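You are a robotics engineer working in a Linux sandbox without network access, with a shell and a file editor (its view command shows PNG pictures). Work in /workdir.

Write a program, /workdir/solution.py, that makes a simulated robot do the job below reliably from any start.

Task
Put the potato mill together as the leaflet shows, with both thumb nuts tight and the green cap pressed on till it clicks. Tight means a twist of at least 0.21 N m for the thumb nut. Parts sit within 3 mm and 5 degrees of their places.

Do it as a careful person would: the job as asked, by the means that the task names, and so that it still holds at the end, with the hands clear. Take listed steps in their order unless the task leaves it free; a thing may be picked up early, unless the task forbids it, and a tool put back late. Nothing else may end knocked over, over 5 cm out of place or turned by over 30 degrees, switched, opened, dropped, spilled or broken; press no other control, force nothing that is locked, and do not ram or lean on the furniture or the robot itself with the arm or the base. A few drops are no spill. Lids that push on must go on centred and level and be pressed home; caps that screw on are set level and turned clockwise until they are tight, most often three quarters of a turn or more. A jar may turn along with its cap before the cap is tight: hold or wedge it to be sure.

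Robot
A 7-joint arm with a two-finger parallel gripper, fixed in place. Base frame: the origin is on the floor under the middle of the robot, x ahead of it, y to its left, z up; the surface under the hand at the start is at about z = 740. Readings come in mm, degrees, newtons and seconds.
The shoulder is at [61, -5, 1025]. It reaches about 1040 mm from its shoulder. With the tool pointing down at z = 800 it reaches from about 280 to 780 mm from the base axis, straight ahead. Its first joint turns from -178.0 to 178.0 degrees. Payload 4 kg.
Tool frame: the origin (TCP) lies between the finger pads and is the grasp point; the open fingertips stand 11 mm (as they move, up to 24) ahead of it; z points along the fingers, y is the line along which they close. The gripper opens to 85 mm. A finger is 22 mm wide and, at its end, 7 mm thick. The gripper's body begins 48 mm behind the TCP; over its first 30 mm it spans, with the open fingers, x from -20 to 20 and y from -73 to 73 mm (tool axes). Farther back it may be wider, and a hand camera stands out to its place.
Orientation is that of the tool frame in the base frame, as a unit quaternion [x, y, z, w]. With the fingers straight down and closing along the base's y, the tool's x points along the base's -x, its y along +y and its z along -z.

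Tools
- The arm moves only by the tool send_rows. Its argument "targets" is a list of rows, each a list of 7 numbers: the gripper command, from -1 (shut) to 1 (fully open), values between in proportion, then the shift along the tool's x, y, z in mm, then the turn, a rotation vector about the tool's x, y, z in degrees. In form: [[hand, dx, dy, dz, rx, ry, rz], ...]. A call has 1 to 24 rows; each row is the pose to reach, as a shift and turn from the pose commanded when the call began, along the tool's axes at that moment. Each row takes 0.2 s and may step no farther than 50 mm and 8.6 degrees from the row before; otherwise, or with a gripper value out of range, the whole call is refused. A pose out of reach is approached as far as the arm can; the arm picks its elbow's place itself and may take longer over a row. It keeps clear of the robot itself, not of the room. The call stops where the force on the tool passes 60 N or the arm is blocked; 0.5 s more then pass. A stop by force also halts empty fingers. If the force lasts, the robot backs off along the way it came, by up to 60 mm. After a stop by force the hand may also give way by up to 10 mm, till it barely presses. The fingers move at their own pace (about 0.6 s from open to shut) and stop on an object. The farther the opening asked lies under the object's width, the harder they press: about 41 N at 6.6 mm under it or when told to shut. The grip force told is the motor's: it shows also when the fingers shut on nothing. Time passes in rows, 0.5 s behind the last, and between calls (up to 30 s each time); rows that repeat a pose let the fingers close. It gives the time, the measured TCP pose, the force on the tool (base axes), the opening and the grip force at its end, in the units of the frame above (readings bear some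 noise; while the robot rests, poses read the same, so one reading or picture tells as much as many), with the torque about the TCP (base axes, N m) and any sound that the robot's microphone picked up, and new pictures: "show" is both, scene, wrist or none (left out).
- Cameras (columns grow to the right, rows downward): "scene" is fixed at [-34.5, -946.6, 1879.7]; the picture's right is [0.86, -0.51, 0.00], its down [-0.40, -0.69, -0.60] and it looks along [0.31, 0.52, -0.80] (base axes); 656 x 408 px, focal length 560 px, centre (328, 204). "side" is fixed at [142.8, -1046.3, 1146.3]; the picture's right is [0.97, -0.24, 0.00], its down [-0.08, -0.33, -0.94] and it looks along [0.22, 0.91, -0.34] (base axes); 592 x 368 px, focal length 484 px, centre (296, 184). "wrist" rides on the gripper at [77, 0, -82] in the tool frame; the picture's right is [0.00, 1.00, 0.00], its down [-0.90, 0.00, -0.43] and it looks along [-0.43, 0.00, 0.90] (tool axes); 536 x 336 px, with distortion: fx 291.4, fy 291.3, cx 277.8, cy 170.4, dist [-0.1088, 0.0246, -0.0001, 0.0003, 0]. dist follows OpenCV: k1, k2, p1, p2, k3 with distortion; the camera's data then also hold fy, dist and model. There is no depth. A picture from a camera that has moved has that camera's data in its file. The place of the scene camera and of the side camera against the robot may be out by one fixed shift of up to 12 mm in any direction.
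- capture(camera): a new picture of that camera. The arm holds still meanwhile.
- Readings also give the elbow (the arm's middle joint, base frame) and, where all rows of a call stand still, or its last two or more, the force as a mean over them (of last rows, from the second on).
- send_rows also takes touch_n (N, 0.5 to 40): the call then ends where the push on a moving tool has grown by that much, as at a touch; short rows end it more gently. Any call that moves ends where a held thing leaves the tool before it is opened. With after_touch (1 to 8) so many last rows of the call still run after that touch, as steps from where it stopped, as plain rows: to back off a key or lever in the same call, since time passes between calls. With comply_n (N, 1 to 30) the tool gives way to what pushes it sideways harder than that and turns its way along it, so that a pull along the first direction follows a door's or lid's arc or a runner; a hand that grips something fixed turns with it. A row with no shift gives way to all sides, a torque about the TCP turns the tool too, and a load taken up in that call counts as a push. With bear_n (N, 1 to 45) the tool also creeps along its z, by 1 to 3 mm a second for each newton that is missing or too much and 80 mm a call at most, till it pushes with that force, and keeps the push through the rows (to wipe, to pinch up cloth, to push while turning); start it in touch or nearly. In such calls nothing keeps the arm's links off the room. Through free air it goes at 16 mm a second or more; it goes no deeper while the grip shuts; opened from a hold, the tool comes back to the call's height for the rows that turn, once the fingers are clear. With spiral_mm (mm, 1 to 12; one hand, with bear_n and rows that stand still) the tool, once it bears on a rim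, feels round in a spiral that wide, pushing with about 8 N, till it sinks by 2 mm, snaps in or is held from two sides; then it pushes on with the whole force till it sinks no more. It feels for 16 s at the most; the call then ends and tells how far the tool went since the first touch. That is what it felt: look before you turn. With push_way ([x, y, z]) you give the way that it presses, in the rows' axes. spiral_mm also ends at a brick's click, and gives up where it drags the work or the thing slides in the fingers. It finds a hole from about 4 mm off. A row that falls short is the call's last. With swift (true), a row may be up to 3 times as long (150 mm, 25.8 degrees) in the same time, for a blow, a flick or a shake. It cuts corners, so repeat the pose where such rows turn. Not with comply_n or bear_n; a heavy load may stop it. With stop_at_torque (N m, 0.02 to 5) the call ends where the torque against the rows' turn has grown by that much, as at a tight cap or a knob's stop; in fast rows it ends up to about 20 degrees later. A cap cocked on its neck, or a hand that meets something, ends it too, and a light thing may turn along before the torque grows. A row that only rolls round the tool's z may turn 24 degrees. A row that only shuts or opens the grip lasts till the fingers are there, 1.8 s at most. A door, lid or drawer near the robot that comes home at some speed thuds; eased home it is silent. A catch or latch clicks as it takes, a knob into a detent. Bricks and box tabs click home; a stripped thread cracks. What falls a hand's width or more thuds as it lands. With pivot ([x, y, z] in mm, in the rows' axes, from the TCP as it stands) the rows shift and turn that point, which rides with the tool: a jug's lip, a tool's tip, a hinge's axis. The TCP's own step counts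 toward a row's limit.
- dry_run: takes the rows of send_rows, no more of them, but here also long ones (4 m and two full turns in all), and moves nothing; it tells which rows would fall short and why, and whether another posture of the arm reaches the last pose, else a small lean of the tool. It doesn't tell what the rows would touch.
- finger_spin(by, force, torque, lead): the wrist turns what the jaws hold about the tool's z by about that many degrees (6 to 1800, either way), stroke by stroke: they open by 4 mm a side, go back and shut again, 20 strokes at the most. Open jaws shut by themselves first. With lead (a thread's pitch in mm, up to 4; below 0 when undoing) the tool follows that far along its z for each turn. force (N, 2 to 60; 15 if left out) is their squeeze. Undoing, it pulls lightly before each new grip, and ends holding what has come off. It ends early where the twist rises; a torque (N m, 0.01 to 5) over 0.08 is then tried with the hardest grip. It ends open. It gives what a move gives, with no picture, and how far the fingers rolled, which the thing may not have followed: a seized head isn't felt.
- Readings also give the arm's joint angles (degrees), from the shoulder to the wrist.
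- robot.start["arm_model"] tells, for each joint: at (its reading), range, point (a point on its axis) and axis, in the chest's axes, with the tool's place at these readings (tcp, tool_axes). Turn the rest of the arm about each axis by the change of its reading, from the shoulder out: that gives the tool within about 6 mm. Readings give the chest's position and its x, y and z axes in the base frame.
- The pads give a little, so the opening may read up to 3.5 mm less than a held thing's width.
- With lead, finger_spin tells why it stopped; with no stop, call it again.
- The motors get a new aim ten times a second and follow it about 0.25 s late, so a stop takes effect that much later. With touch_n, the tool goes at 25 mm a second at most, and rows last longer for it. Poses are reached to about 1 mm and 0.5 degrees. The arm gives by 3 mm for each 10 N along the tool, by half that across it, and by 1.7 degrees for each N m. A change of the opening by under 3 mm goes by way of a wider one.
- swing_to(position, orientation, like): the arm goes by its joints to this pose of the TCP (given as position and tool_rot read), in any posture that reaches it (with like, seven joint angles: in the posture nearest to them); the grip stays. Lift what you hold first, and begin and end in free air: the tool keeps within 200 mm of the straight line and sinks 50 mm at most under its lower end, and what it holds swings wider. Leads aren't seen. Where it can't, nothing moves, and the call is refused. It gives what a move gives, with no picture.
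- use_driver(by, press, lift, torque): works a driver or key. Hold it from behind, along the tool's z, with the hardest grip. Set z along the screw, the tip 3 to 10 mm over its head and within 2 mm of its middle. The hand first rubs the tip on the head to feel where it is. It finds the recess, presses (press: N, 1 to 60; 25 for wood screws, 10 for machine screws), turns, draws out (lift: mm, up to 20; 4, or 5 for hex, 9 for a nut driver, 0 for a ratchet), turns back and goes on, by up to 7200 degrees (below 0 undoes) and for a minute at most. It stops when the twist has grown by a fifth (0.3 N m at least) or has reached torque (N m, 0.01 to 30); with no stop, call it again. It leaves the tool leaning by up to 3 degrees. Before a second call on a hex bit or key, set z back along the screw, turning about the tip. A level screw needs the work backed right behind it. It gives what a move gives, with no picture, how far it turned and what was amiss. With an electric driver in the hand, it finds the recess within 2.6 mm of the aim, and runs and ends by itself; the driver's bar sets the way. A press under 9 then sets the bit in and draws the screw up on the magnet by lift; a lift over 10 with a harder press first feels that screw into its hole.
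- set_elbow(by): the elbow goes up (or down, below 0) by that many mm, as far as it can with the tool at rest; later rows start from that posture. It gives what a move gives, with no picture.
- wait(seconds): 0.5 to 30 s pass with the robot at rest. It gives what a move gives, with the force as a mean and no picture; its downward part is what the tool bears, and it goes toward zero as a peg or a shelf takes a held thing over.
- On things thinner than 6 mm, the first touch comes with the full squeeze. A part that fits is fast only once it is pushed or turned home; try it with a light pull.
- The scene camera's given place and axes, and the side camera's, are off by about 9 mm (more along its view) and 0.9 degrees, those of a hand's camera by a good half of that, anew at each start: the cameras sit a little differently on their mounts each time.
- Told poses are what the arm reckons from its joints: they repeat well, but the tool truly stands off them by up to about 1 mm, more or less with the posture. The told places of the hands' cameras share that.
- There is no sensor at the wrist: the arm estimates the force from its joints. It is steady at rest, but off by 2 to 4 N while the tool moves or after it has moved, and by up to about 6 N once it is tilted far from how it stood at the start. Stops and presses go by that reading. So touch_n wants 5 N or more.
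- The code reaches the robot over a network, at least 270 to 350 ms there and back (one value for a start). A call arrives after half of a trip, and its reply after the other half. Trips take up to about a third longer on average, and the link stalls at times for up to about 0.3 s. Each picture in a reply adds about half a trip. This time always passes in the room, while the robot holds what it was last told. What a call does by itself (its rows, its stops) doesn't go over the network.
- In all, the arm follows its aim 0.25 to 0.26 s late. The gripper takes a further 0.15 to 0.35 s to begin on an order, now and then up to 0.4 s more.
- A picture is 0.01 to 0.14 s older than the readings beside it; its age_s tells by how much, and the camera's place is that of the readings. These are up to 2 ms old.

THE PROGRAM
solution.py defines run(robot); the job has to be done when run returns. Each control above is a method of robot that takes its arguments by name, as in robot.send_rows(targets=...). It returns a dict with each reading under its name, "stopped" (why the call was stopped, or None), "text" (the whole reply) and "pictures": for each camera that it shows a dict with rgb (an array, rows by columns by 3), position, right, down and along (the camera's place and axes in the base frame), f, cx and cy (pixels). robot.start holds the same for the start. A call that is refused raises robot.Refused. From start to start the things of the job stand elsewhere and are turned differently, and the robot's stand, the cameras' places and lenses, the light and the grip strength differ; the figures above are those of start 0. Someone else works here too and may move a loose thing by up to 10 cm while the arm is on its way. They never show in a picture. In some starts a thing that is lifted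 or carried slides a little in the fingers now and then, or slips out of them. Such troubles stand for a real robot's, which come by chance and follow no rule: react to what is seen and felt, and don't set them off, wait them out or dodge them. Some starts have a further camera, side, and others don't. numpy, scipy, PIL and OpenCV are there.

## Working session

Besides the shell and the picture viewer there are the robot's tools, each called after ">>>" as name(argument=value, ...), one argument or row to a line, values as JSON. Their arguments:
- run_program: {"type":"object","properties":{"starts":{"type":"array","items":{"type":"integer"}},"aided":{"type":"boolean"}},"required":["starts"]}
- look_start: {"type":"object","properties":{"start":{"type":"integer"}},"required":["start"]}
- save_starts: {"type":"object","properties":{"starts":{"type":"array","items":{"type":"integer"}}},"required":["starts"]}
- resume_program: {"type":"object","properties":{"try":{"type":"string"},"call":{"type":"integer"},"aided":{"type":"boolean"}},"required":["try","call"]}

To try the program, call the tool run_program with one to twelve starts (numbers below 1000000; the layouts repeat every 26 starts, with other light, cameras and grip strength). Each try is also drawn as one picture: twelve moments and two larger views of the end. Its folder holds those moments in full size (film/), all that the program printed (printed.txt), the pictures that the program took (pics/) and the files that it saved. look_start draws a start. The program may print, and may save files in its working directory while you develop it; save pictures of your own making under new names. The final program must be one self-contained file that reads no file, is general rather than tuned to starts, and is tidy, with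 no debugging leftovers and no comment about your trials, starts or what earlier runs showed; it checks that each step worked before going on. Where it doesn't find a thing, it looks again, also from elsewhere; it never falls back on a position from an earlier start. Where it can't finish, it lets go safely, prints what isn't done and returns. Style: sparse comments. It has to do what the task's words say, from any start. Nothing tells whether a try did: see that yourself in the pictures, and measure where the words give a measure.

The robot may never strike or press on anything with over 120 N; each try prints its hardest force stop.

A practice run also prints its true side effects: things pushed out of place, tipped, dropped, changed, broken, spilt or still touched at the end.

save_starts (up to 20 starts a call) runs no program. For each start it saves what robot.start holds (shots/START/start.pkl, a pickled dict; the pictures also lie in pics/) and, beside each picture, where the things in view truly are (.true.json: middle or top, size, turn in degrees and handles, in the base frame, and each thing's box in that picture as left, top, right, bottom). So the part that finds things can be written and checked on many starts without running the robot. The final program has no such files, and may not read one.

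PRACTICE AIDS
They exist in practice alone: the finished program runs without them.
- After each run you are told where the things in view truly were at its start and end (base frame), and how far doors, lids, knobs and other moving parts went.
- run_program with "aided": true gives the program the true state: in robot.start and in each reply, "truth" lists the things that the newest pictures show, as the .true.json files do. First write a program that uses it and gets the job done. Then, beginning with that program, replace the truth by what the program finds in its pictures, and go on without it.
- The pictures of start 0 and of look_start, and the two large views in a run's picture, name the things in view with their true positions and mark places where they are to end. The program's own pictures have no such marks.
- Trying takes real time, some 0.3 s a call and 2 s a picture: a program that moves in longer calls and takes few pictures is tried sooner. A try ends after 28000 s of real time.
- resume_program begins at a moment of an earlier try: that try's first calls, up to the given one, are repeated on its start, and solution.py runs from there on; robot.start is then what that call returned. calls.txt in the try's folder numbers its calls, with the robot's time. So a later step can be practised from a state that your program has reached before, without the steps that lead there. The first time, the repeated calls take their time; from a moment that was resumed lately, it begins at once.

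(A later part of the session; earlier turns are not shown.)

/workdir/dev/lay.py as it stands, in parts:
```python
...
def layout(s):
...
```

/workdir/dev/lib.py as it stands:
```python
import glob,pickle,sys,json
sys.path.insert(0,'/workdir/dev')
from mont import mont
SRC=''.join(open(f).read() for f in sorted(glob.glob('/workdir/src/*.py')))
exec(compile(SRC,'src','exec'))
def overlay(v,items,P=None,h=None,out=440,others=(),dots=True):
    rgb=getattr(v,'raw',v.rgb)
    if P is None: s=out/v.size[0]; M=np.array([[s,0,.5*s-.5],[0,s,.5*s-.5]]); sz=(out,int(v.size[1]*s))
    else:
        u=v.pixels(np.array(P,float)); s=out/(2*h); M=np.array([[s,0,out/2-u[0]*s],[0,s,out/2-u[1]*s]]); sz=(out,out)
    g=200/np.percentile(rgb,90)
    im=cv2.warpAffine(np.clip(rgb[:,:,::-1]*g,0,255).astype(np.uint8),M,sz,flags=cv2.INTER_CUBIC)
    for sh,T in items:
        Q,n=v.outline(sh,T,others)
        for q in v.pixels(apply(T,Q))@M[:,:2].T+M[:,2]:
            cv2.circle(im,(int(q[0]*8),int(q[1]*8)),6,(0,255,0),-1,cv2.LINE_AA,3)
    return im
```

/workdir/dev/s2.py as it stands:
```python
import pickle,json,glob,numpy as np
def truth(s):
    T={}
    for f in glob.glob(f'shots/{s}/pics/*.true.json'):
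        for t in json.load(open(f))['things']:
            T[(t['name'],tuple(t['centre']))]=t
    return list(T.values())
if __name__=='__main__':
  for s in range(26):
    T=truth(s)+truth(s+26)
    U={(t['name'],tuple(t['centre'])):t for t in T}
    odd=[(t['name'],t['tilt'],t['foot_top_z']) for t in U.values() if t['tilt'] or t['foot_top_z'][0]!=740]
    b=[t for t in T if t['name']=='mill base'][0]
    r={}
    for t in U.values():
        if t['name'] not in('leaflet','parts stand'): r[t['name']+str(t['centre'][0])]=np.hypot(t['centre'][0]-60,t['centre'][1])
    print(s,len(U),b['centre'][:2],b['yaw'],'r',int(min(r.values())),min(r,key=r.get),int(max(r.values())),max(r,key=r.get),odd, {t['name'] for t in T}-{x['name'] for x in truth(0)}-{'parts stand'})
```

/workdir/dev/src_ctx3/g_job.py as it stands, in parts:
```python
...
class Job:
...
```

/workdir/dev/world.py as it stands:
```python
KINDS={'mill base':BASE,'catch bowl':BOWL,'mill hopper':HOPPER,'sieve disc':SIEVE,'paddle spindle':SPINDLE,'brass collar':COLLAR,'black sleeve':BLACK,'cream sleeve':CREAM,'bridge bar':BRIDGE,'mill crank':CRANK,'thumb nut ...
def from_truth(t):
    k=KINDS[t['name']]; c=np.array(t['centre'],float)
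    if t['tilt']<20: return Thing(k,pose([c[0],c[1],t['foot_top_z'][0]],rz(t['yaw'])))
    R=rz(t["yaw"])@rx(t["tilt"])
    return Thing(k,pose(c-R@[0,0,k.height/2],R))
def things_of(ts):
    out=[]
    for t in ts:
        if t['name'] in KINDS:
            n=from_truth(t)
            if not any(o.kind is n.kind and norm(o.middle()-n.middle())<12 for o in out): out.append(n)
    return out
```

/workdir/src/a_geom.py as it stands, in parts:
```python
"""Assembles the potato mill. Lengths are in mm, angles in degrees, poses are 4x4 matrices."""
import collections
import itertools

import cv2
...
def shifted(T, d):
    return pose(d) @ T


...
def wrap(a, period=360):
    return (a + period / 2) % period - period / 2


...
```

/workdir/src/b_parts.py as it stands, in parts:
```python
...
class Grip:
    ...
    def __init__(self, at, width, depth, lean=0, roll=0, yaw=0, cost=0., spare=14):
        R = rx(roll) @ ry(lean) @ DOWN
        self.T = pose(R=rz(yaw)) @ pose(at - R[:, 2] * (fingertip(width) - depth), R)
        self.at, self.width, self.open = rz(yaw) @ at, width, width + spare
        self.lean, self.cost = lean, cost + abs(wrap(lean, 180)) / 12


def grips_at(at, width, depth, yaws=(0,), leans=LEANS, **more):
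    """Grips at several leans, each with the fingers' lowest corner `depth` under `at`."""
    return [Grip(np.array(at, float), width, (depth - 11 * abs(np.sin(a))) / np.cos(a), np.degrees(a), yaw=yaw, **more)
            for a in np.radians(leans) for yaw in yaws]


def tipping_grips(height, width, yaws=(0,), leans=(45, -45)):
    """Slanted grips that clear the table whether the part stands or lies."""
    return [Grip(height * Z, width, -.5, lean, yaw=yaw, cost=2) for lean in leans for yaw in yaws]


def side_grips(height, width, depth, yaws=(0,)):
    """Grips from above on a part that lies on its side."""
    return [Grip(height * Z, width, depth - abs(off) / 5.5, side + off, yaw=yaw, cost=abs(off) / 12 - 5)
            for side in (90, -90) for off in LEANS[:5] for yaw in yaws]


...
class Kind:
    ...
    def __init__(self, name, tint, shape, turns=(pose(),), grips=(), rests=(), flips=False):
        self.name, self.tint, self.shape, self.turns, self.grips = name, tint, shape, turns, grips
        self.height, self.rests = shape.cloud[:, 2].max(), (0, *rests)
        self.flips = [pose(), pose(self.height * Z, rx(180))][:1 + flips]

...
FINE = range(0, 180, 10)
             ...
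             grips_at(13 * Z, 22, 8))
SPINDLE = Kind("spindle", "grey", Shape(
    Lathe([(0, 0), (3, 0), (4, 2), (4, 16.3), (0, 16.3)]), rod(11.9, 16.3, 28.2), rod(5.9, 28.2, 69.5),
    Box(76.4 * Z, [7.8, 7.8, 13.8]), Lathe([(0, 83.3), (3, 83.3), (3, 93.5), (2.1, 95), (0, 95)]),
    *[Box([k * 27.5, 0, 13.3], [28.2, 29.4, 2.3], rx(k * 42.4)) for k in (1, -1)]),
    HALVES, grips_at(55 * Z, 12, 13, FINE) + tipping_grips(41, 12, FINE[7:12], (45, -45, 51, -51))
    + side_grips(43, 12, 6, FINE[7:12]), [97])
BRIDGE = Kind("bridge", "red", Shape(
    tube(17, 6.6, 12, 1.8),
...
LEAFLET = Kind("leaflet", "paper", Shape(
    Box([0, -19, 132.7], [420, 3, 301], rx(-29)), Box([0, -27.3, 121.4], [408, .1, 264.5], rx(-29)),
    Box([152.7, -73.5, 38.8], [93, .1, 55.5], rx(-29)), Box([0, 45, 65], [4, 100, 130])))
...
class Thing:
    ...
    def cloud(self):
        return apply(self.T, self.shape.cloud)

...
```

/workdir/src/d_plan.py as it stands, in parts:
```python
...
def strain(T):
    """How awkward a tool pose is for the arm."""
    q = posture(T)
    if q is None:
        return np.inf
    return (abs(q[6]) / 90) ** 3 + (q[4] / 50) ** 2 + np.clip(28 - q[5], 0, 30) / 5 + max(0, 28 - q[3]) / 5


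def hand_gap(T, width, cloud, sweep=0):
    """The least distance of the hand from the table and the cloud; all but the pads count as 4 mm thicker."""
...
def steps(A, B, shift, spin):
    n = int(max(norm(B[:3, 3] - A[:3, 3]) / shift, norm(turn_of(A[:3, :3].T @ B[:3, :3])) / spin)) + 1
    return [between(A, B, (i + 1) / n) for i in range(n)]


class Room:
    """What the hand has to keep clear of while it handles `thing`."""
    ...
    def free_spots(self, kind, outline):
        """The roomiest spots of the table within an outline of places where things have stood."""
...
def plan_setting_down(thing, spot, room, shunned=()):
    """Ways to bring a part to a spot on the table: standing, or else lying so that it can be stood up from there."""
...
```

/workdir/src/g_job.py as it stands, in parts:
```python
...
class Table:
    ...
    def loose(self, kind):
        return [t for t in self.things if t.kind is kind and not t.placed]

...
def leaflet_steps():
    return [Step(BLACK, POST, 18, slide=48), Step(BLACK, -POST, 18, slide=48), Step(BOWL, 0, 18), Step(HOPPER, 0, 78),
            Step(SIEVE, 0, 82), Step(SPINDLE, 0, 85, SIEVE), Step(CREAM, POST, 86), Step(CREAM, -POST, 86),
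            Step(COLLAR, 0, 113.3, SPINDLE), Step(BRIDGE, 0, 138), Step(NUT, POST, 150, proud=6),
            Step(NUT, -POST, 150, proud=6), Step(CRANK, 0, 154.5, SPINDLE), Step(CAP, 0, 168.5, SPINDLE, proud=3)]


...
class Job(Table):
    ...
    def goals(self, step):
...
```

```bash
cd /workdir && export OMP_NUM_THREADS=1 OPENBLAS_NUM_THREADS=1 && python - <<'E'
p='src/b_parts.py'; s=open(p).read()
print(s[s.index('SPINDLE = '):s.index('BRIDGE = ')])
s=s.replace("tipping_grips(55, 12, FINE[7:12], (45, -45, 51, -51))","tipping_grips(41, 12, FINE[7:12], (45, -45, 51, -51))")
open(p,'w').write(s)
E
cat > dev/t2.py <<'E'
from lay import *
np.set_printoptions(precision=1,suppress=True,linewidth=200)
k=SPINDLE
for s in (2,10):
    W=layout(s); job=Job.__new__(Job); job.things=W; job.steps=leaflet_steps(); job.outline=np.vstack([t.cloud() for t in W if t.kind is not LEAFLET])
    for step in job.steps[:5]: t=job.loose(step.kind)[0]; t.T=job.goals(step)[0]; t.placed=True
    t=job.loose(k)[0]; room=Room(W,t); spots=room.free_spots(k,job.outline); print(s,spots,t.T[:3,3],t.cloud()[:,2].min())
    for g in k.grips:
        for S in k.turns:
            T=t.T@S@g.T
            if T[2,2]<-.55 and abs(T[2,1])<.1: print('  ',round(g.lean),'strain',round(strain(T),1),'gap',round(hand_gap(T,g.open,room.cloud,60),1),'table',hand_gap(T,g.open,np.zeros((1,3))),'self',round(hand_gap(shifted(g.T,1000*Z),g.open,k.shape.cloud+1000*Z,60),1))
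    for p in plan_setting_down(t,spots[0],room): print('  plan',p.grip.lean,p.cost,p.goal[:3,2])
E
python dev/t2.py
```

```text
SPINDLE = Kind("spindle", "grey", Shape(
    Lathe([(0, 0), (3, 0), (4, 2), (4, 16.3), (0, 16.3)]), rod(11.9, 16.3, 28.2), rod(5.9, 28.2, 69.5),
    Box(76.4 * Z, [7.8, 7.8, 13.8]), Lathe([(0, 83.3), (3, 83.3), (3, 93.5), (2.1, 95), (0, 95)]),
    *[Box([k * 27.5, 0, 13.3], [28.2, 29.4, 2.3], rx(k * 42.4)) for k in (1, -1)]),
    HALVES, grips_at(55 * Z, 12, 13, FINE) + tipping_grips(55, 12, FINE[7:12], (45, -45, 51, -51))
    + side_grips(43, 12, 6, FINE[7:12]), [97])

2 [array([382.4, 262.5, 740. ]), array([412.4, 712.5, 740. ]), array([472.4, 772.5, 740. ])] [397.6 509.6 762.9] 740.5016194201817
   48 strain inf gap -1 table -1 self 3.1
   -48 strain inf gap -1 table -1 self 3.1
   51 strain inf gap -1 table -1 self 5.0
   -51 strain inf gap 3.0 table 30 self 5.0
   90 strain 0.0 gap -1.6 table 30 self 4.0
   102 strain 0.0 gap -1.4 table 30 self 3.0
   78 strain inf gap 0.7 table 30 self 4.0
   114 strain 0.1 gap -1.1 table 30 self 1.1
   66 strain inf gap 2.7 table 30 self 4.6
   -90 strain inf gap -1.6 table 30 self 4.0
   -78 strain inf gap 0.7 table 30 self 4.0
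   -102 strain inf gap -1.4 table 30 self 3.0
   -66 strain inf gap 2.7 table 30 self 4.6
   -114 strain inf gap -1.1 table 30 self 1.1
10 [array([-66., 524., 740.]), array([384., 344., 740.]), array([-96., 404., 740.])] [363.6 438.3 754.8] 739.5407791231877
   48 strain inf gap -1 table -1 self 3.1
   -48 strain 7.9 gap -1 table -1 self 3.1
   45 strain inf gap -1 table -1 self 4.3
   -45 strain 7.8 gap -26.0 table 30 self 4.3
   51 strain inf gap -1 table -1 self 5.0
   -51 strain 7.9 gap -25.9 table 30 self 5.0
   90 strain 3.0 gap -4.5 table 30 self 4.0
   102 strain inf gap -2.1 table 30 self 3.0
   78 strain 3.4 gap -17.5 table 30 self 4.0
   114 strain inf gap -1.8 table 30 self 1.1
   66 strain inf gap -25.4 table 30 self 4.6
   -90 strain 0.2 gap -4.5 table 30 self 4.0
   -78 strain 3.4 gap -17.5 table 30 self 4.0
   -102 strain 0.1 gap -2.1 table 30 self 3.0
   -66 strain 9.2 gap -25.4 table 30 self 4.6
   -114 strain 0.1 gap -1.8 table 30 self 1.1
```

```bash
cd /workdir && export OMP_NUM_THREADS=1 OPENBLAS_NUM_THREADS=1 && python - <<'E'
p='src/b_parts.py'; s=open(p).read()
s=s.replace("    + side_grips(43, 12, 6, FINE[7:12]), [97])","    + side_grips(43, 12, 6, FINE[7:12]) + side_grips(57, 12, 4, FINE[7:12]), [97])")
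s=s.replace('''        self.lean, self.cost = lean, cost + abs(wrap(lean, 180)) / 12
''','''        self.lean, self.cost = lean, cost + abs(wrap(lean, 180)) / 12

    def narrowed(self):
        """The same for tight places, with the fingers opened less."""
        grip = copy.copy(self)
        grip.open, grip.cost = self.open - 7, self.cost + 7
        return grip
''')
s=s.replace('''        self.name, self.tint, self.shape, self.turns, self.grips = name, tint, shape, turns, grips
''','''        self.name, self.tint, self.shape, self.turns = name, tint, shape, turns
        self.grips = [*grips, *(g.narrowed() for g in grips)]
''')
open(p,'w').write(s)
p='src/a_geom.py'; s=open(p).read()
s=s.replace("import collections\n","import collections\nimport copy\n"); open(p,'w').write(s)
E
(python dev/plantest.py no 2 10 11 > view/pa.txt 2>&1; python dev/plantest.py odd 0 >> view/pa.txt 2>&1 ) & python dev/plantest.py odd 1 6 > view/pb.txt 2>&1; wait; cat view/pa.txt view/pb.txt
```

```text
2 spin:NONE(38s) crea:24/15 43
10 blac:-90/11>-45/17 spin:NONE(50s) 63
11 crea:66/6>45/22>0/3(26s) 33
0 blac:[90]-90/8>45/24 blac:[90]-90/8>45/26 spin:[97]NONE(129s) crea:[90]90/6>45/30>0/3(120s) crea:[90]78/17>45/30>0/3(72s) bras:[90]-45/14 thum:[90]-48/10 thum:[90]-48/32 cran:[90]-45/37 cap:[90]-102/8>48/43 345
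1 blac:[90]-102/3>45/27 blac:[90]-114/5>45/27 spin:[0]0/0 crea:[0]0/3 crea:[90]78/7>-45/23 bras:[90]66/3>45/25 thum:[180]NONE thum:[180]NONE cran:[90]NONE cap:[180]NONE 20
6 blac:[0]0/5 blac:[90]NONE(22s) spin:[97]90/12>-51/11>-12/2(33s) crea:[90]102/15>-45/12 crea:[90]78/9>-45/23 bras:[90]78/7>45/27 thum:[90]66/3>-48/9 thum:[180]NONE cran:[90]NONE cap:[90]NONE(30s) 116
```

```bash
cd /workdir && ls && cat build.sh && wc -l src/*.py dev/*.py
```

```text
__pycache__
build.sh
dev
pics
runs
shots
solution.py
src
start0
view
#!/bin/bash
# build.sh [extra dev files...] -> solution.py
cd /workdir; cat src/*.py "$@" > solution.py; python -m py_compile solution.py && wc -l solution.py
   216 src/a_geom.py
   198 src/b_parts.py
   133 src/c_view.py
   239 src/d_plan.py
    95 src/e_arm.py
   179 src/f_find.py
   466 src/g_job.py
    26 dev/base0.py
    13 dev/cam0.py
    11 dev/data.py
    53 dev/exp1.py
    22 dev/findtest.py
    30 dev/hook.py
    24 dev/lay.py
    17 dev/lib.py
    30 dev/meas1.py
    80 dev/meas2.py
    11 dev/meas3.py
    50 dev/meas4.py
    51 dev/meas5.py
    16 dev/mont.py
    20 dev/plan_map.py
    25 dev/plantest.py
    14 dev/prep.py
    52 dev/run_aided.py
    32 dev/run_dev.py
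    14 dev/run_survey.py
    17 dev/s2.py
     8 dev/show.py
    12 dev/survey.py
    12 dev/t1.py
    12 dev/t2.py
    13 dev/world.py
  2191 total
```

```bash
cd /workdir && cat src/a_geom.py src/b_parts.py
```

```text
"""Assembles the potato mill. Lengths are in mm, angles in degrees, poses are 4x4 matrices."""
import collections
import copy
import itertools

import cv2
import numpy as np
from scipy import ndimage
from scipy.spatial import ConvexHull
from scipy.spatial.transform import Rotation

X, Y, Z = np.eye(3)
norm = np.linalg.norm


class Failed(Exception):
    pass


# ---------------------------------------------------------------- geometry

def unit(v):
    v = np.asarray(v, float)
    return v / (norm(v, axis=-1, keepdims=True) + 1e-12)


def turn(vec):
    return cv2.Rodrigues(np.radians(np.asarray(vec, float)))[0]


def turn_of(R):
    return Rotation.from_matrix(R).as_rotvec(degrees=True)


def rx(a):
    return turn([a, 0, 0])


def ry(a):
    return turn([0, a, 0])


def rz(a):
    return turn([0, 0, a])


def pose(p=(0, 0, 0), R=None):
    T = np.eye(4)
    T[:3, 3] = p
    if R is not None:
        T[:3, :3] = R
    return T


def inv(T):
    return pose(-T[:3, :3].T @ T[:3, 3], T[:3, :3].T)


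def apply(T, P):
    return np.asarray(P, float) @ T[:3, :3].T + T[:3, 3]


def shifted(T, d):
    return pose(d) @ T


def nudged(T, x):
    """T shifted by x[:3] and turned about its own origin by x[3:], in the outer axes."""
    return pose(T[:3, 3] + x[:3], turn(x[3:]) @ T[:3, :3])


def bearing(v):
    return np.degrees(np.arctan2(v[1], v[0]))


def angle(a, b):
    return np.degrees(np.arccos(np.clip(unit(a) @ unit(b), -1, 1)))


def wrap(a, period=360):
    return (a + period / 2) % period - period / 2


def align(a, b):
    """The smallest turn that takes direction a to b."""
    axis = np.cross(a, b)
    return turn(unit(axis if norm(axis) > 1e-9 else np.cross(a, [.6, .8, 0])) * angle(a, b))


def spread(length, step, most=400):
    n = int(np.clip(length / step, 1, most))
    return (np.arange(n) + .5) / n


class Lathe:
    """A profile of (radius, height) points, turned about an upright axis."""

    def __init__(self, profile, x=0, y=0):
        p = np.array(profile, float)
        self.a, self.b, self.at = p[:-1], p[1:], x * X + y * Y
        way = unit(self.b - self.a)
        sharp = (way * np.roll(way, 1, 0)).sum(1) < .9
        self.rings = [r for r in np.vstack([self.a[sharp], p[-1:][:int(any(p[0] != p[-1]))]]) if r[0] > 0]
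        rise = np.where(self.b[:, 1] == self.a[:, 1], .005, self.b[:, 1] - self.a[:, 1])
        self.rise, self.slope = rise, (self.b[:, 0] - self.a[:, 0]) / rise

    def blocks(self, P, D, far):
        P = P - self.at
        r, k = self.a[:, 0] + self.slope * (P[:, 2:] - self.a[:, 1]), self.slope * D[:, 2:]
        a = (D[:, :2] ** 2).sum(1)[:, None] - k * k + 1e-12
        b = (P[:, :2] * D[:, :2]).sum(1)[:, None] - r * k
        disc = b * b - a * ((P[:, :2] ** 2).sum(1)[:, None] - r * r)
        t = (-b + np.sqrt(abs(disc)) * np.array([1, -1])[:, None, None]) / a
        s = (P[:, 2:] + t * D[:, 2:] - self.a[:, 1]) / self.rise
        return ((disc > 0) & (t > .4) & (t < far[:, None]) & (s >= 0) & (s <= 1)).any((0, 2))

    def edges(self, eye, step):
        P, T = [], []
        for r, z in self.rings:
            t = 2 * np.pi * spread(2 * np.pi * r, step, 70)
            P.append(np.c_[r * np.cos(t), r * np.sin(t), z + 0 * t])
            T.append(np.c_[-np.sin(t), np.cos(t), 0 * t])
        e = eye - self.at
        for a, b, k in zip(self.a, self.b, self.slope):
            c = (a[0] + k * (e[2] - a[1])) / (norm(e[:2]) + 1e-9)
            if abs(c) < .99 and norm(b - a) > step:
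                s = a + (b - a) * spread(norm(b - a), step, 30)[:, None]
                for t in np.arctan2(e[1], e[0]) + np.arccos(c) * np.array([1, -1]):
                    M = np.array([[np.cos(t), np.sin(t), 0], Z])
                    P.append(s @ M)
                    T.append(np.tile(unit(b - a) @ M, (len(s), 1)))
        return np.vstack(P) + self.at, np.vstack(T)

    def skin(self, step):
        out = []
        for a, b in zip(self.a, self.b):
            for r, z in np.linspace(a, b, int(norm(b - a) / step) + 2):
                t = 2 * np.pi * spread(2 * np.pi * r, min(step, r + .1))
                out.append(np.c_[r * np.cos(t), r * np.sin(t), z + 0 * t])
        return np.vstack(out) + self.at

    def covers(self, P):
        r = norm((P - self.at)[:, :2], axis=1)
        z = np.r_[self.a[:, 1], self.b[:, 1]]
        return (r < self.a[:, 0].max() - .2) & (P[:, 2] > z.min() - .1) & (P[:, 2] < z.max() + .1)


class Box:
    def __init__(self, centre, size, R=None, rounding=0):
        self.T, self.half, self.rounding = pose(centre, R), np.array(size) / 2, rounding

    def local(self, P):
        return (P - self.T[:3, 3]) @ self.T[:3, :3]

    def blocks(self, P, D, far):
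        P, D = self.local(P), D @ self.T[:3, :3] + 1e-12
        half = self.half - .45 * self.rounding
        t0, t1 = (-half - P) / D, (half - P) / D
        return np.minimum(np.maximum(t0, t1).min(1), far) > np.maximum(np.minimum(t0, t1).max(1), 0) + .2

    def edges(self, eye, step):
        P, T = [], []
        for i, u, v in itertools.product(range(3), (-1, 1), (-1, 1)):
            s = 2 * spread(2 * self.half[i], step, 40) - 1
            edge = np.roll(np.c_[s, u + 0 * s, v + 0 * s], i, 1) * (self.half - self.rounding)
            if self.rounding:
                out = unit(np.cross(np.eye(3)[i], self.local(eye) - edge))
                facing = np.sign(out * np.roll([0, u, v], i)).sum(1, keepdims=True)
                edge += self.rounding * out * np.trunc(facing / 2)
            P.append(edge)
            T.append(np.tile(self.T[:3, i], (len(s), 1)))
        return apply(self.T, np.vstack(P)), np.vstack(T)

    def skin(self, step):
        axes = [np.linspace(-h, h, int(2 * h / step) + 2) for h in self.half]
        P = np.stack(np.meshgrid(*axes), -1).reshape(-1, 3)
        return apply(self.T, P[(abs(P) > self.half - 1e-6).any(1)])

    def covers(self, P):
        return (abs(self.local(P)) < self.half + .1).all(1)

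    def gap(self, P):
        d = abs(self.local(P)) - self.half
        return norm(np.maximum(d, 0), axis=1) + np.minimum(d.max(1), 0)


class Shape:
    def __init__(self, *solids):
        self.solids = solids
        self.cloud = np.vstack([s.skin(5) for s in solids])
        self.middle = (self.cloud.min(0) + self.cloud.max(0)) / 2
        self.radius = norm(self.cloud - self.middle, axis=1).max()

    def hides(self, P, eye):
        return np.any([s.blocks(P, unit(eye - P), norm(eye - P, axis=1)) for s in self.solids], 0)

    def edges(self, eye, step):
        """Points and tangents of the edges and outlines that show from eye."""
        found = []
        for s in self.solids:
            P, T = s.edges(eye, step)
            keep = ~np.any([o.covers(P) & (o is not s) for o in self.solids], 0)
            found.append(np.c_[P, T][keep])
        found = np.vstack(found)
        found = found[~self.hides(found[:, :3], eye)]
        return found[:, :3], found[:, 3:]


def tube(outer, bore, height, bevel=1., x=0, z=0):
    top = z + height
    inside = [(bore, top - bevel), (bore, z + bevel)] if bevel else []
    return Lathe([(bore + bevel, z), (outer, z), (outer, top), (bore + bevel, top), *inside, (bore + bevel, z)], x)


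def rod(radius, low, high, x=0, y=0):
    return Lathe([(0, low), (radius, low), (radius, high), (0, high)], x, y)


# ---------------------------------------------------------------- the hand

DOWN = np.diag([-1., 1, -1])
CAMERA = pose([76.8, 0, -81.6], np.array([[0, 1, 0], [-.9026, 0, -.4303], [-.4303, 0, .9026]]).T)


def fingertip(width):
    return np.sqrt(57.15 ** 2 - (width / 2 - 5.2) ** 2) - 32.9


def hand_spans(width):
    """Lowest and highest corner of the boxes that hold the hand's +y half, fingers first."""
    y, z = width / 2, fingertip(width)
    return np.array([[(-11, y, z - 38), (11, y + 7.5, z)],
                     [(-7, y, z - 38), (7, y + 9, z - 14)],
                     [(-13, y, z - 50), (13, y + 15, z - 39)],
                     [(-21, y, z - 66), (21, y + 34, z - 47)],
                     [(-22, 0, -100), (22, 74, -47)],
                     [(-40, 0, -150), (40, 45, -73)],
                     [(-64, 0, -117), (103, 20, -73)],
                     [(28, 0, -167), (82, 48, -133)],
                     [(-50, 0, -350), (50, 50, -140)]], float)


def fingers(width):
    """What the hand camera sees of them."""
    pieces = [((3.7, -20.5), (23, 8, 35), 0), ((9, -27), (16, 9, 38), 0), ((8, -57), (30, 16, 38), 0),
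              ((30, -66), (28, 50, 20), -40)]
    return Shape(*[Box([0, k * (width / 2 + y), fingertip(width) + z], size, rx(k * slant))
                   for (y, z), size, slant in pieces for k in (1, -1)])


# ---------------------------------------------------------------- the parts

TABLE = 740.
POST = 94.
ROUND = [pose(R=rz(a)) for a in range(0, 360, 15)]
HALVES = [pose(), pose(R=rz(180))]
LEANS = (0, 12, -12, 24, -24, 36, -36, 48, -48)


class Grip:
    """The tool's pose on a part, with the fingertips `depth` beyond the point `at`."""

    def __init__(self, at, width, depth, lean=0, roll=0, yaw=0, cost=0., spare=14):
        R = rx(roll) @ ry(lean) @ DOWN
        self.T = pose(R=rz(yaw)) @ pose(at - R[:, 2] * (fingertip(width) - depth), R)
        self.at, self.width, self.open = rz(yaw) @ at, width, width + spare
        self.lean, self.cost = lean, cost + abs(wrap(lean, 180)) / 12

    def narrowed(self):
        """The same for tight places, with the fingers opened less."""
        grip = copy.copy(self)
        grip.open, grip.cost = self.open - 7, self.cost + 7
        return grip


def grips_at(at, width, depth, yaws=(0,), leans=LEANS, **more):
    """Grips at several leans, each with the fingers' lowest corner `depth` under `at`."""
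    return [Grip(np.array(at, float), width, (depth - 11 * abs(np.sin(a))) / np.cos(a), np.degrees(a), yaw=yaw, **more)
            for a in np.radians(leans) for yaw in yaws]


def tipping_grips(height, width, yaws=(0,), leans=(45, -45)):
    """Slanted grips that clear the table whether the part stands or lies."""
    return [Grip(height * Z, width, -.5, lean, yaw=yaw, cost=2) for lean in leans for yaw in yaws]


def side_grips(height, width, depth, yaws=(0,)):
    """Grips from above on a part that lies on its side."""
    return [Grip(height * Z, width, depth - abs(off) / 5.5, side + off, yaw=yaw, cost=abs(off) / 12 - 5)
            for side in (90, -90) for off in LEANS[:5] for yaw in yaws]


def sleeve_grips(length, width):
    height = length - min(10, .3 * length)
    return grips_at(height * Z, width, 13) + tipping_grips(height, width) + side_grips(length / 2, width, 7)


def knob_grips(height, width, depth):
    """For a squat part, which may also lie on its side or its head."""
    return (grips_at(height * Z, width, depth) + tipping_grips(height, width, leans=(45, -45, 135, -135))
            + side_grips(height, width, 7) + [Grip(height * Z, width, 2.5, 180)])


def rim_grips(radius, height, slant, yaws=(0,)):
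    return [g for k in (1, -1) for g in grips_at([0, k * radius, height], 3, 11, yaws, LEANS[:7], roll=-k * slant,
                                                 spare=17)]


# Colour tests on the logs of brightness (l), red over green (a) and green over blue (b), all 0 for the table.
TINTS = {
    "red": lambda l, a, b: (a > .25) & (b < .45 * a),
    "green": lambda l, a, b: a < -.12,
    "brass": lambda l, a, b: (b > .18) & (a < .55 * b) | (l > .2) & (a < .01) & (b > .05),
    "cream": lambda l, a, b: (b > .08) & (b < .42) & (a < .68 * b) & (l > -1.4),
    "wood": lambda l, a, b: (a > .14) & (b > .8 * a) & (b < 1.9 * a),
    "black": lambda l, a, b: (l < -.65) & (a < .2 - .08 * l) & (b < .15 - .08 * l) | (l < -2) & (a < .75),
    "grey": lambda l, a, b: (abs(a) < .15) & (abs(b) < .09) & (l > -1.6),
    "paper": lambda l, a, b: (b > .025) & (b < .12) & (l > -.6),
}


class Kind:
    """`turns` are the poses that leave a part looking the same, `rests` the tilts (about x) at which it can lie."""

    def __init__(self, name, tint, shape, turns=(pose(),), grips=(), rests=(), flips=False):
        self.name, self.tint, self.shape, self.turns = name, tint, shape, turns
        self.grips = [*grips, *(g.narrowed() for g in grips)]
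        self.height, self.rests = shape.cloud[:, 2].max(), (0, *rests)
        self.flips = [pose(), pose(self.height * Z, rx(180))][:1 + flips]

    def lying(self, spot, tilt, yaw):
        """The pose with the part's middle over a spot on a surface."""
        R = rz(yaw) @ rx(tilt)
        return pose(spot - R @ self.shape.middle * [1, 1, 0] - (self.shape.cloud @ R[2]).min() * Z, R)

    def yaws(self, tilt, step):
        if tilt % 180 == 0 and self.turns is ROUND:
            return [0]
        same = len(self.flips) > 1 or tilt % 180 == 0 and self.turns is HALVES
        return np.arange(0, 180 if same else 360, step)


FINE = range(0, 180, 10)
BASE = Kind("base", "red", Shape(
    Box(11 * Z, [234.5, 139.5, 14], rounding=3.7), tube(50, 46.3, 6.3, 0, z=18), rod(2, 0, 4),
    *[Lathe([(4, 18), (4, 160), (3, 162), (0, 162)], x) for x in (POST, -POST)]), HALVES)
BLACK = Kind("black sleeve", "black", Shape(tube(10, 4.4, 60)), ROUND, sleeve_grips(60, 20), [90], True)
CREAM = Kind("cream sleeve", "cream", Shape(tube(10, 4.4, 52)), ROUND, sleeve_grips(52, 20), [90], True)
COLLAR = Kind("brass collar", "brass", Shape(tube(11.25, 6.2, 24)), ROUND, sleeve_grips(24, 22.4), [90], True)
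BOWL = Kind("bowl", "grey", Shape(
    Lathe([(0, 0), (41, 0), (57, 28.6), (60, 52), (57.5, 52), (54.3, 29.4), (38.8, 3.3), (0, 3.3)])),
    ROUND, rim_grips(57.8, 45, 7.3), [180])
HOPPER = Kind("hopper", "grey", Shape(
    Lathe([(39.5, 0), (50, 0), (50, 10), (69, 52), (65.5, 52), (47.8, 10), (47.8, 4), (39.5, 4), (39.5, 0)]),
    *[s for k in (1, -1) for s in (tube(13, 4.7, 8, 1.2, k * POST), Box([k * 68, 0, 4], [36, 20, 8]))]),
    HALVES, rim_grips(64, 45, 24, range(-60, 61, 15)))
SIEVE = Kind("sieve disc", "grey", Shape(tube(46, 4.4, 3, 0), tube(11, 4.4, 16, 1.6, z=3)), ROUND,
             grips_at(13 * Z, 22, 8))
SPINDLE = Kind("spindle", "grey", Shape(
    Lathe([(0, 0), (3, 0), (4, 2), (4, 16.3), (0, 16.3)]), rod(11.9, 16.3, 28.2), rod(5.9, 28.2, 69.5),
    Box(76.4 * Z, [7.8, 7.8, 13.8]), Lathe([(0, 83.3), (3, 83.3), (3, 93.5), (2.1, 95), (0, 95)]),
    *[Box([k * 27.5, 0, 13.3], [28.2, 29.4, 2.3], rx(k * 42.4)) for k in (1, -1)]),
    HALVES, grips_at(55 * Z, 12, 13, FINE) + tipping_grips(41, 12, FINE[7:12], (45, -45, 51, -51))
    + side_grips(43, 12, 6, FINE[7:12]) + side_grips(57, 12, 4, FINE[7:12]), [97])
BRIDGE = Kind("bridge", "red", Shape(
    tube(17, 6.6, 12, 1.8),
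    *[s for k in (1, -1) for s in (tube(14, 4.5, 12, 1.8, k * POST), Box([k * 48, 0, 6], [72, 17, 12]))]),
    HALVES, grips_at([42, 0, 6], 17, 4) + grips_at([-42, 0, 6], 17, 4, cost=2)
    + grips_at(6 * Z, 34, 4, (30, -30, 45, -45), cost=4), flips=True)
NUT = Kind("thumb nut", "brass", Shape(tube(8.5, 4.3, 4.4, 0), tube(14.6, 4.3, 10.6, z=4.4)), ROUND,
           knob_grips(10, 29, 7), [180, 90])
CRANK = Kind("crank", "grey", Shape(
    Box(7 * Z, [21.5, 21.5, 14]), Box(5 * Z, [104, 12, 10]), rod(10.7, 0, 17, -52),
    Lathe([(0, 0), (8.8, 0), (8.8, 14), (6.3, 26), (10.9, 39.5), (6, 50), (0, 50)], 52)),
    grips=grips_at(7 * Z, 21.5, 5) + grips_at(7 * Z, 21.5, 5, (180,), cost=1.5)
    + [g for a in range(0, 360, 15) for g in grips_at(rz(-a) @ [-52, 0, 9], 21.4, 7, (a,), LEANS[1::2], cost=9)]
    + [Grip(rz(-a) @ [52, 0, 39.5], 21.8, 0, lean, yaw=a, cost=25) for a in (90, -90) for lean in (45, -45)],
    rests=[90, -90])
CAP = Kind("cap", "green", Shape(Lathe([(0, 12), (3.2, 12), (3.2, 0), (9.85, 0), (9.85, 15), (8.5, 17), (4, 18), (0, 18)])),
           ROUND, knob_grips(9, 20, 6.5), [180, 90])
STAND = Kind("parts stand", "wood", Shape(
    Box(5 * Z, [200, 125, 10]), Lathe([(9.5, 10), (9.5, 23), (4.4, 23), (4.4, 10)], -44.5, -27),
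    *[rod(3.4, 10, 32, x, 37.5) for x in (-75, -25, 25, 75)]))
LEAFLET = Kind("leaflet", "paper", Shape(
    Box([0, -19, 132.7], [420, 3, 301], rx(-29)), Box([0, -27.3, 121.4], [408, .1, 264.5], rx(-29)),
    Box([152.7, -73.5, 38.8], [93, .1, 55.5], rx(-29)), Box([0, 45, 65], [4, 100, 130])))


# The height of the surfaces on which other things can lie.
DECKS = {STAND: 10, BRIDGE: 12, BASE: 18, BOWL: 3.3, SIEVE: 3}


class Thing:
    def __init__(self, kind, T):
        self.kind, self.shape, self.T, self.placed = kind, kind.shape, T, False

    def cloud(self):
        return apply(self.T, self.shape.cloud)

    def middle(self):
        return apply(self.T, self.shape.middle)

    def neighbours(self, things):
        return [(t.shape, t.T) for t in things
                if t is not self and norm(t.middle() - self.middle()) < t.shape.radius + self.shape.radius + 90]

    def upright(self):
        return max((self.T @ F)[2, 2] for F in self.kind.flips) > .9

    def leeway(self, mm):
        """How far each shift and turn may be off for a thing at rest."""
        if abs(self.T[2, 2]) > .9995:
            return [mm, mm, 0, 0, 0, 0 if self.kind.turns is ROUND else mm]
        return [mm, mm, 1, 2, 2, mm]
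```

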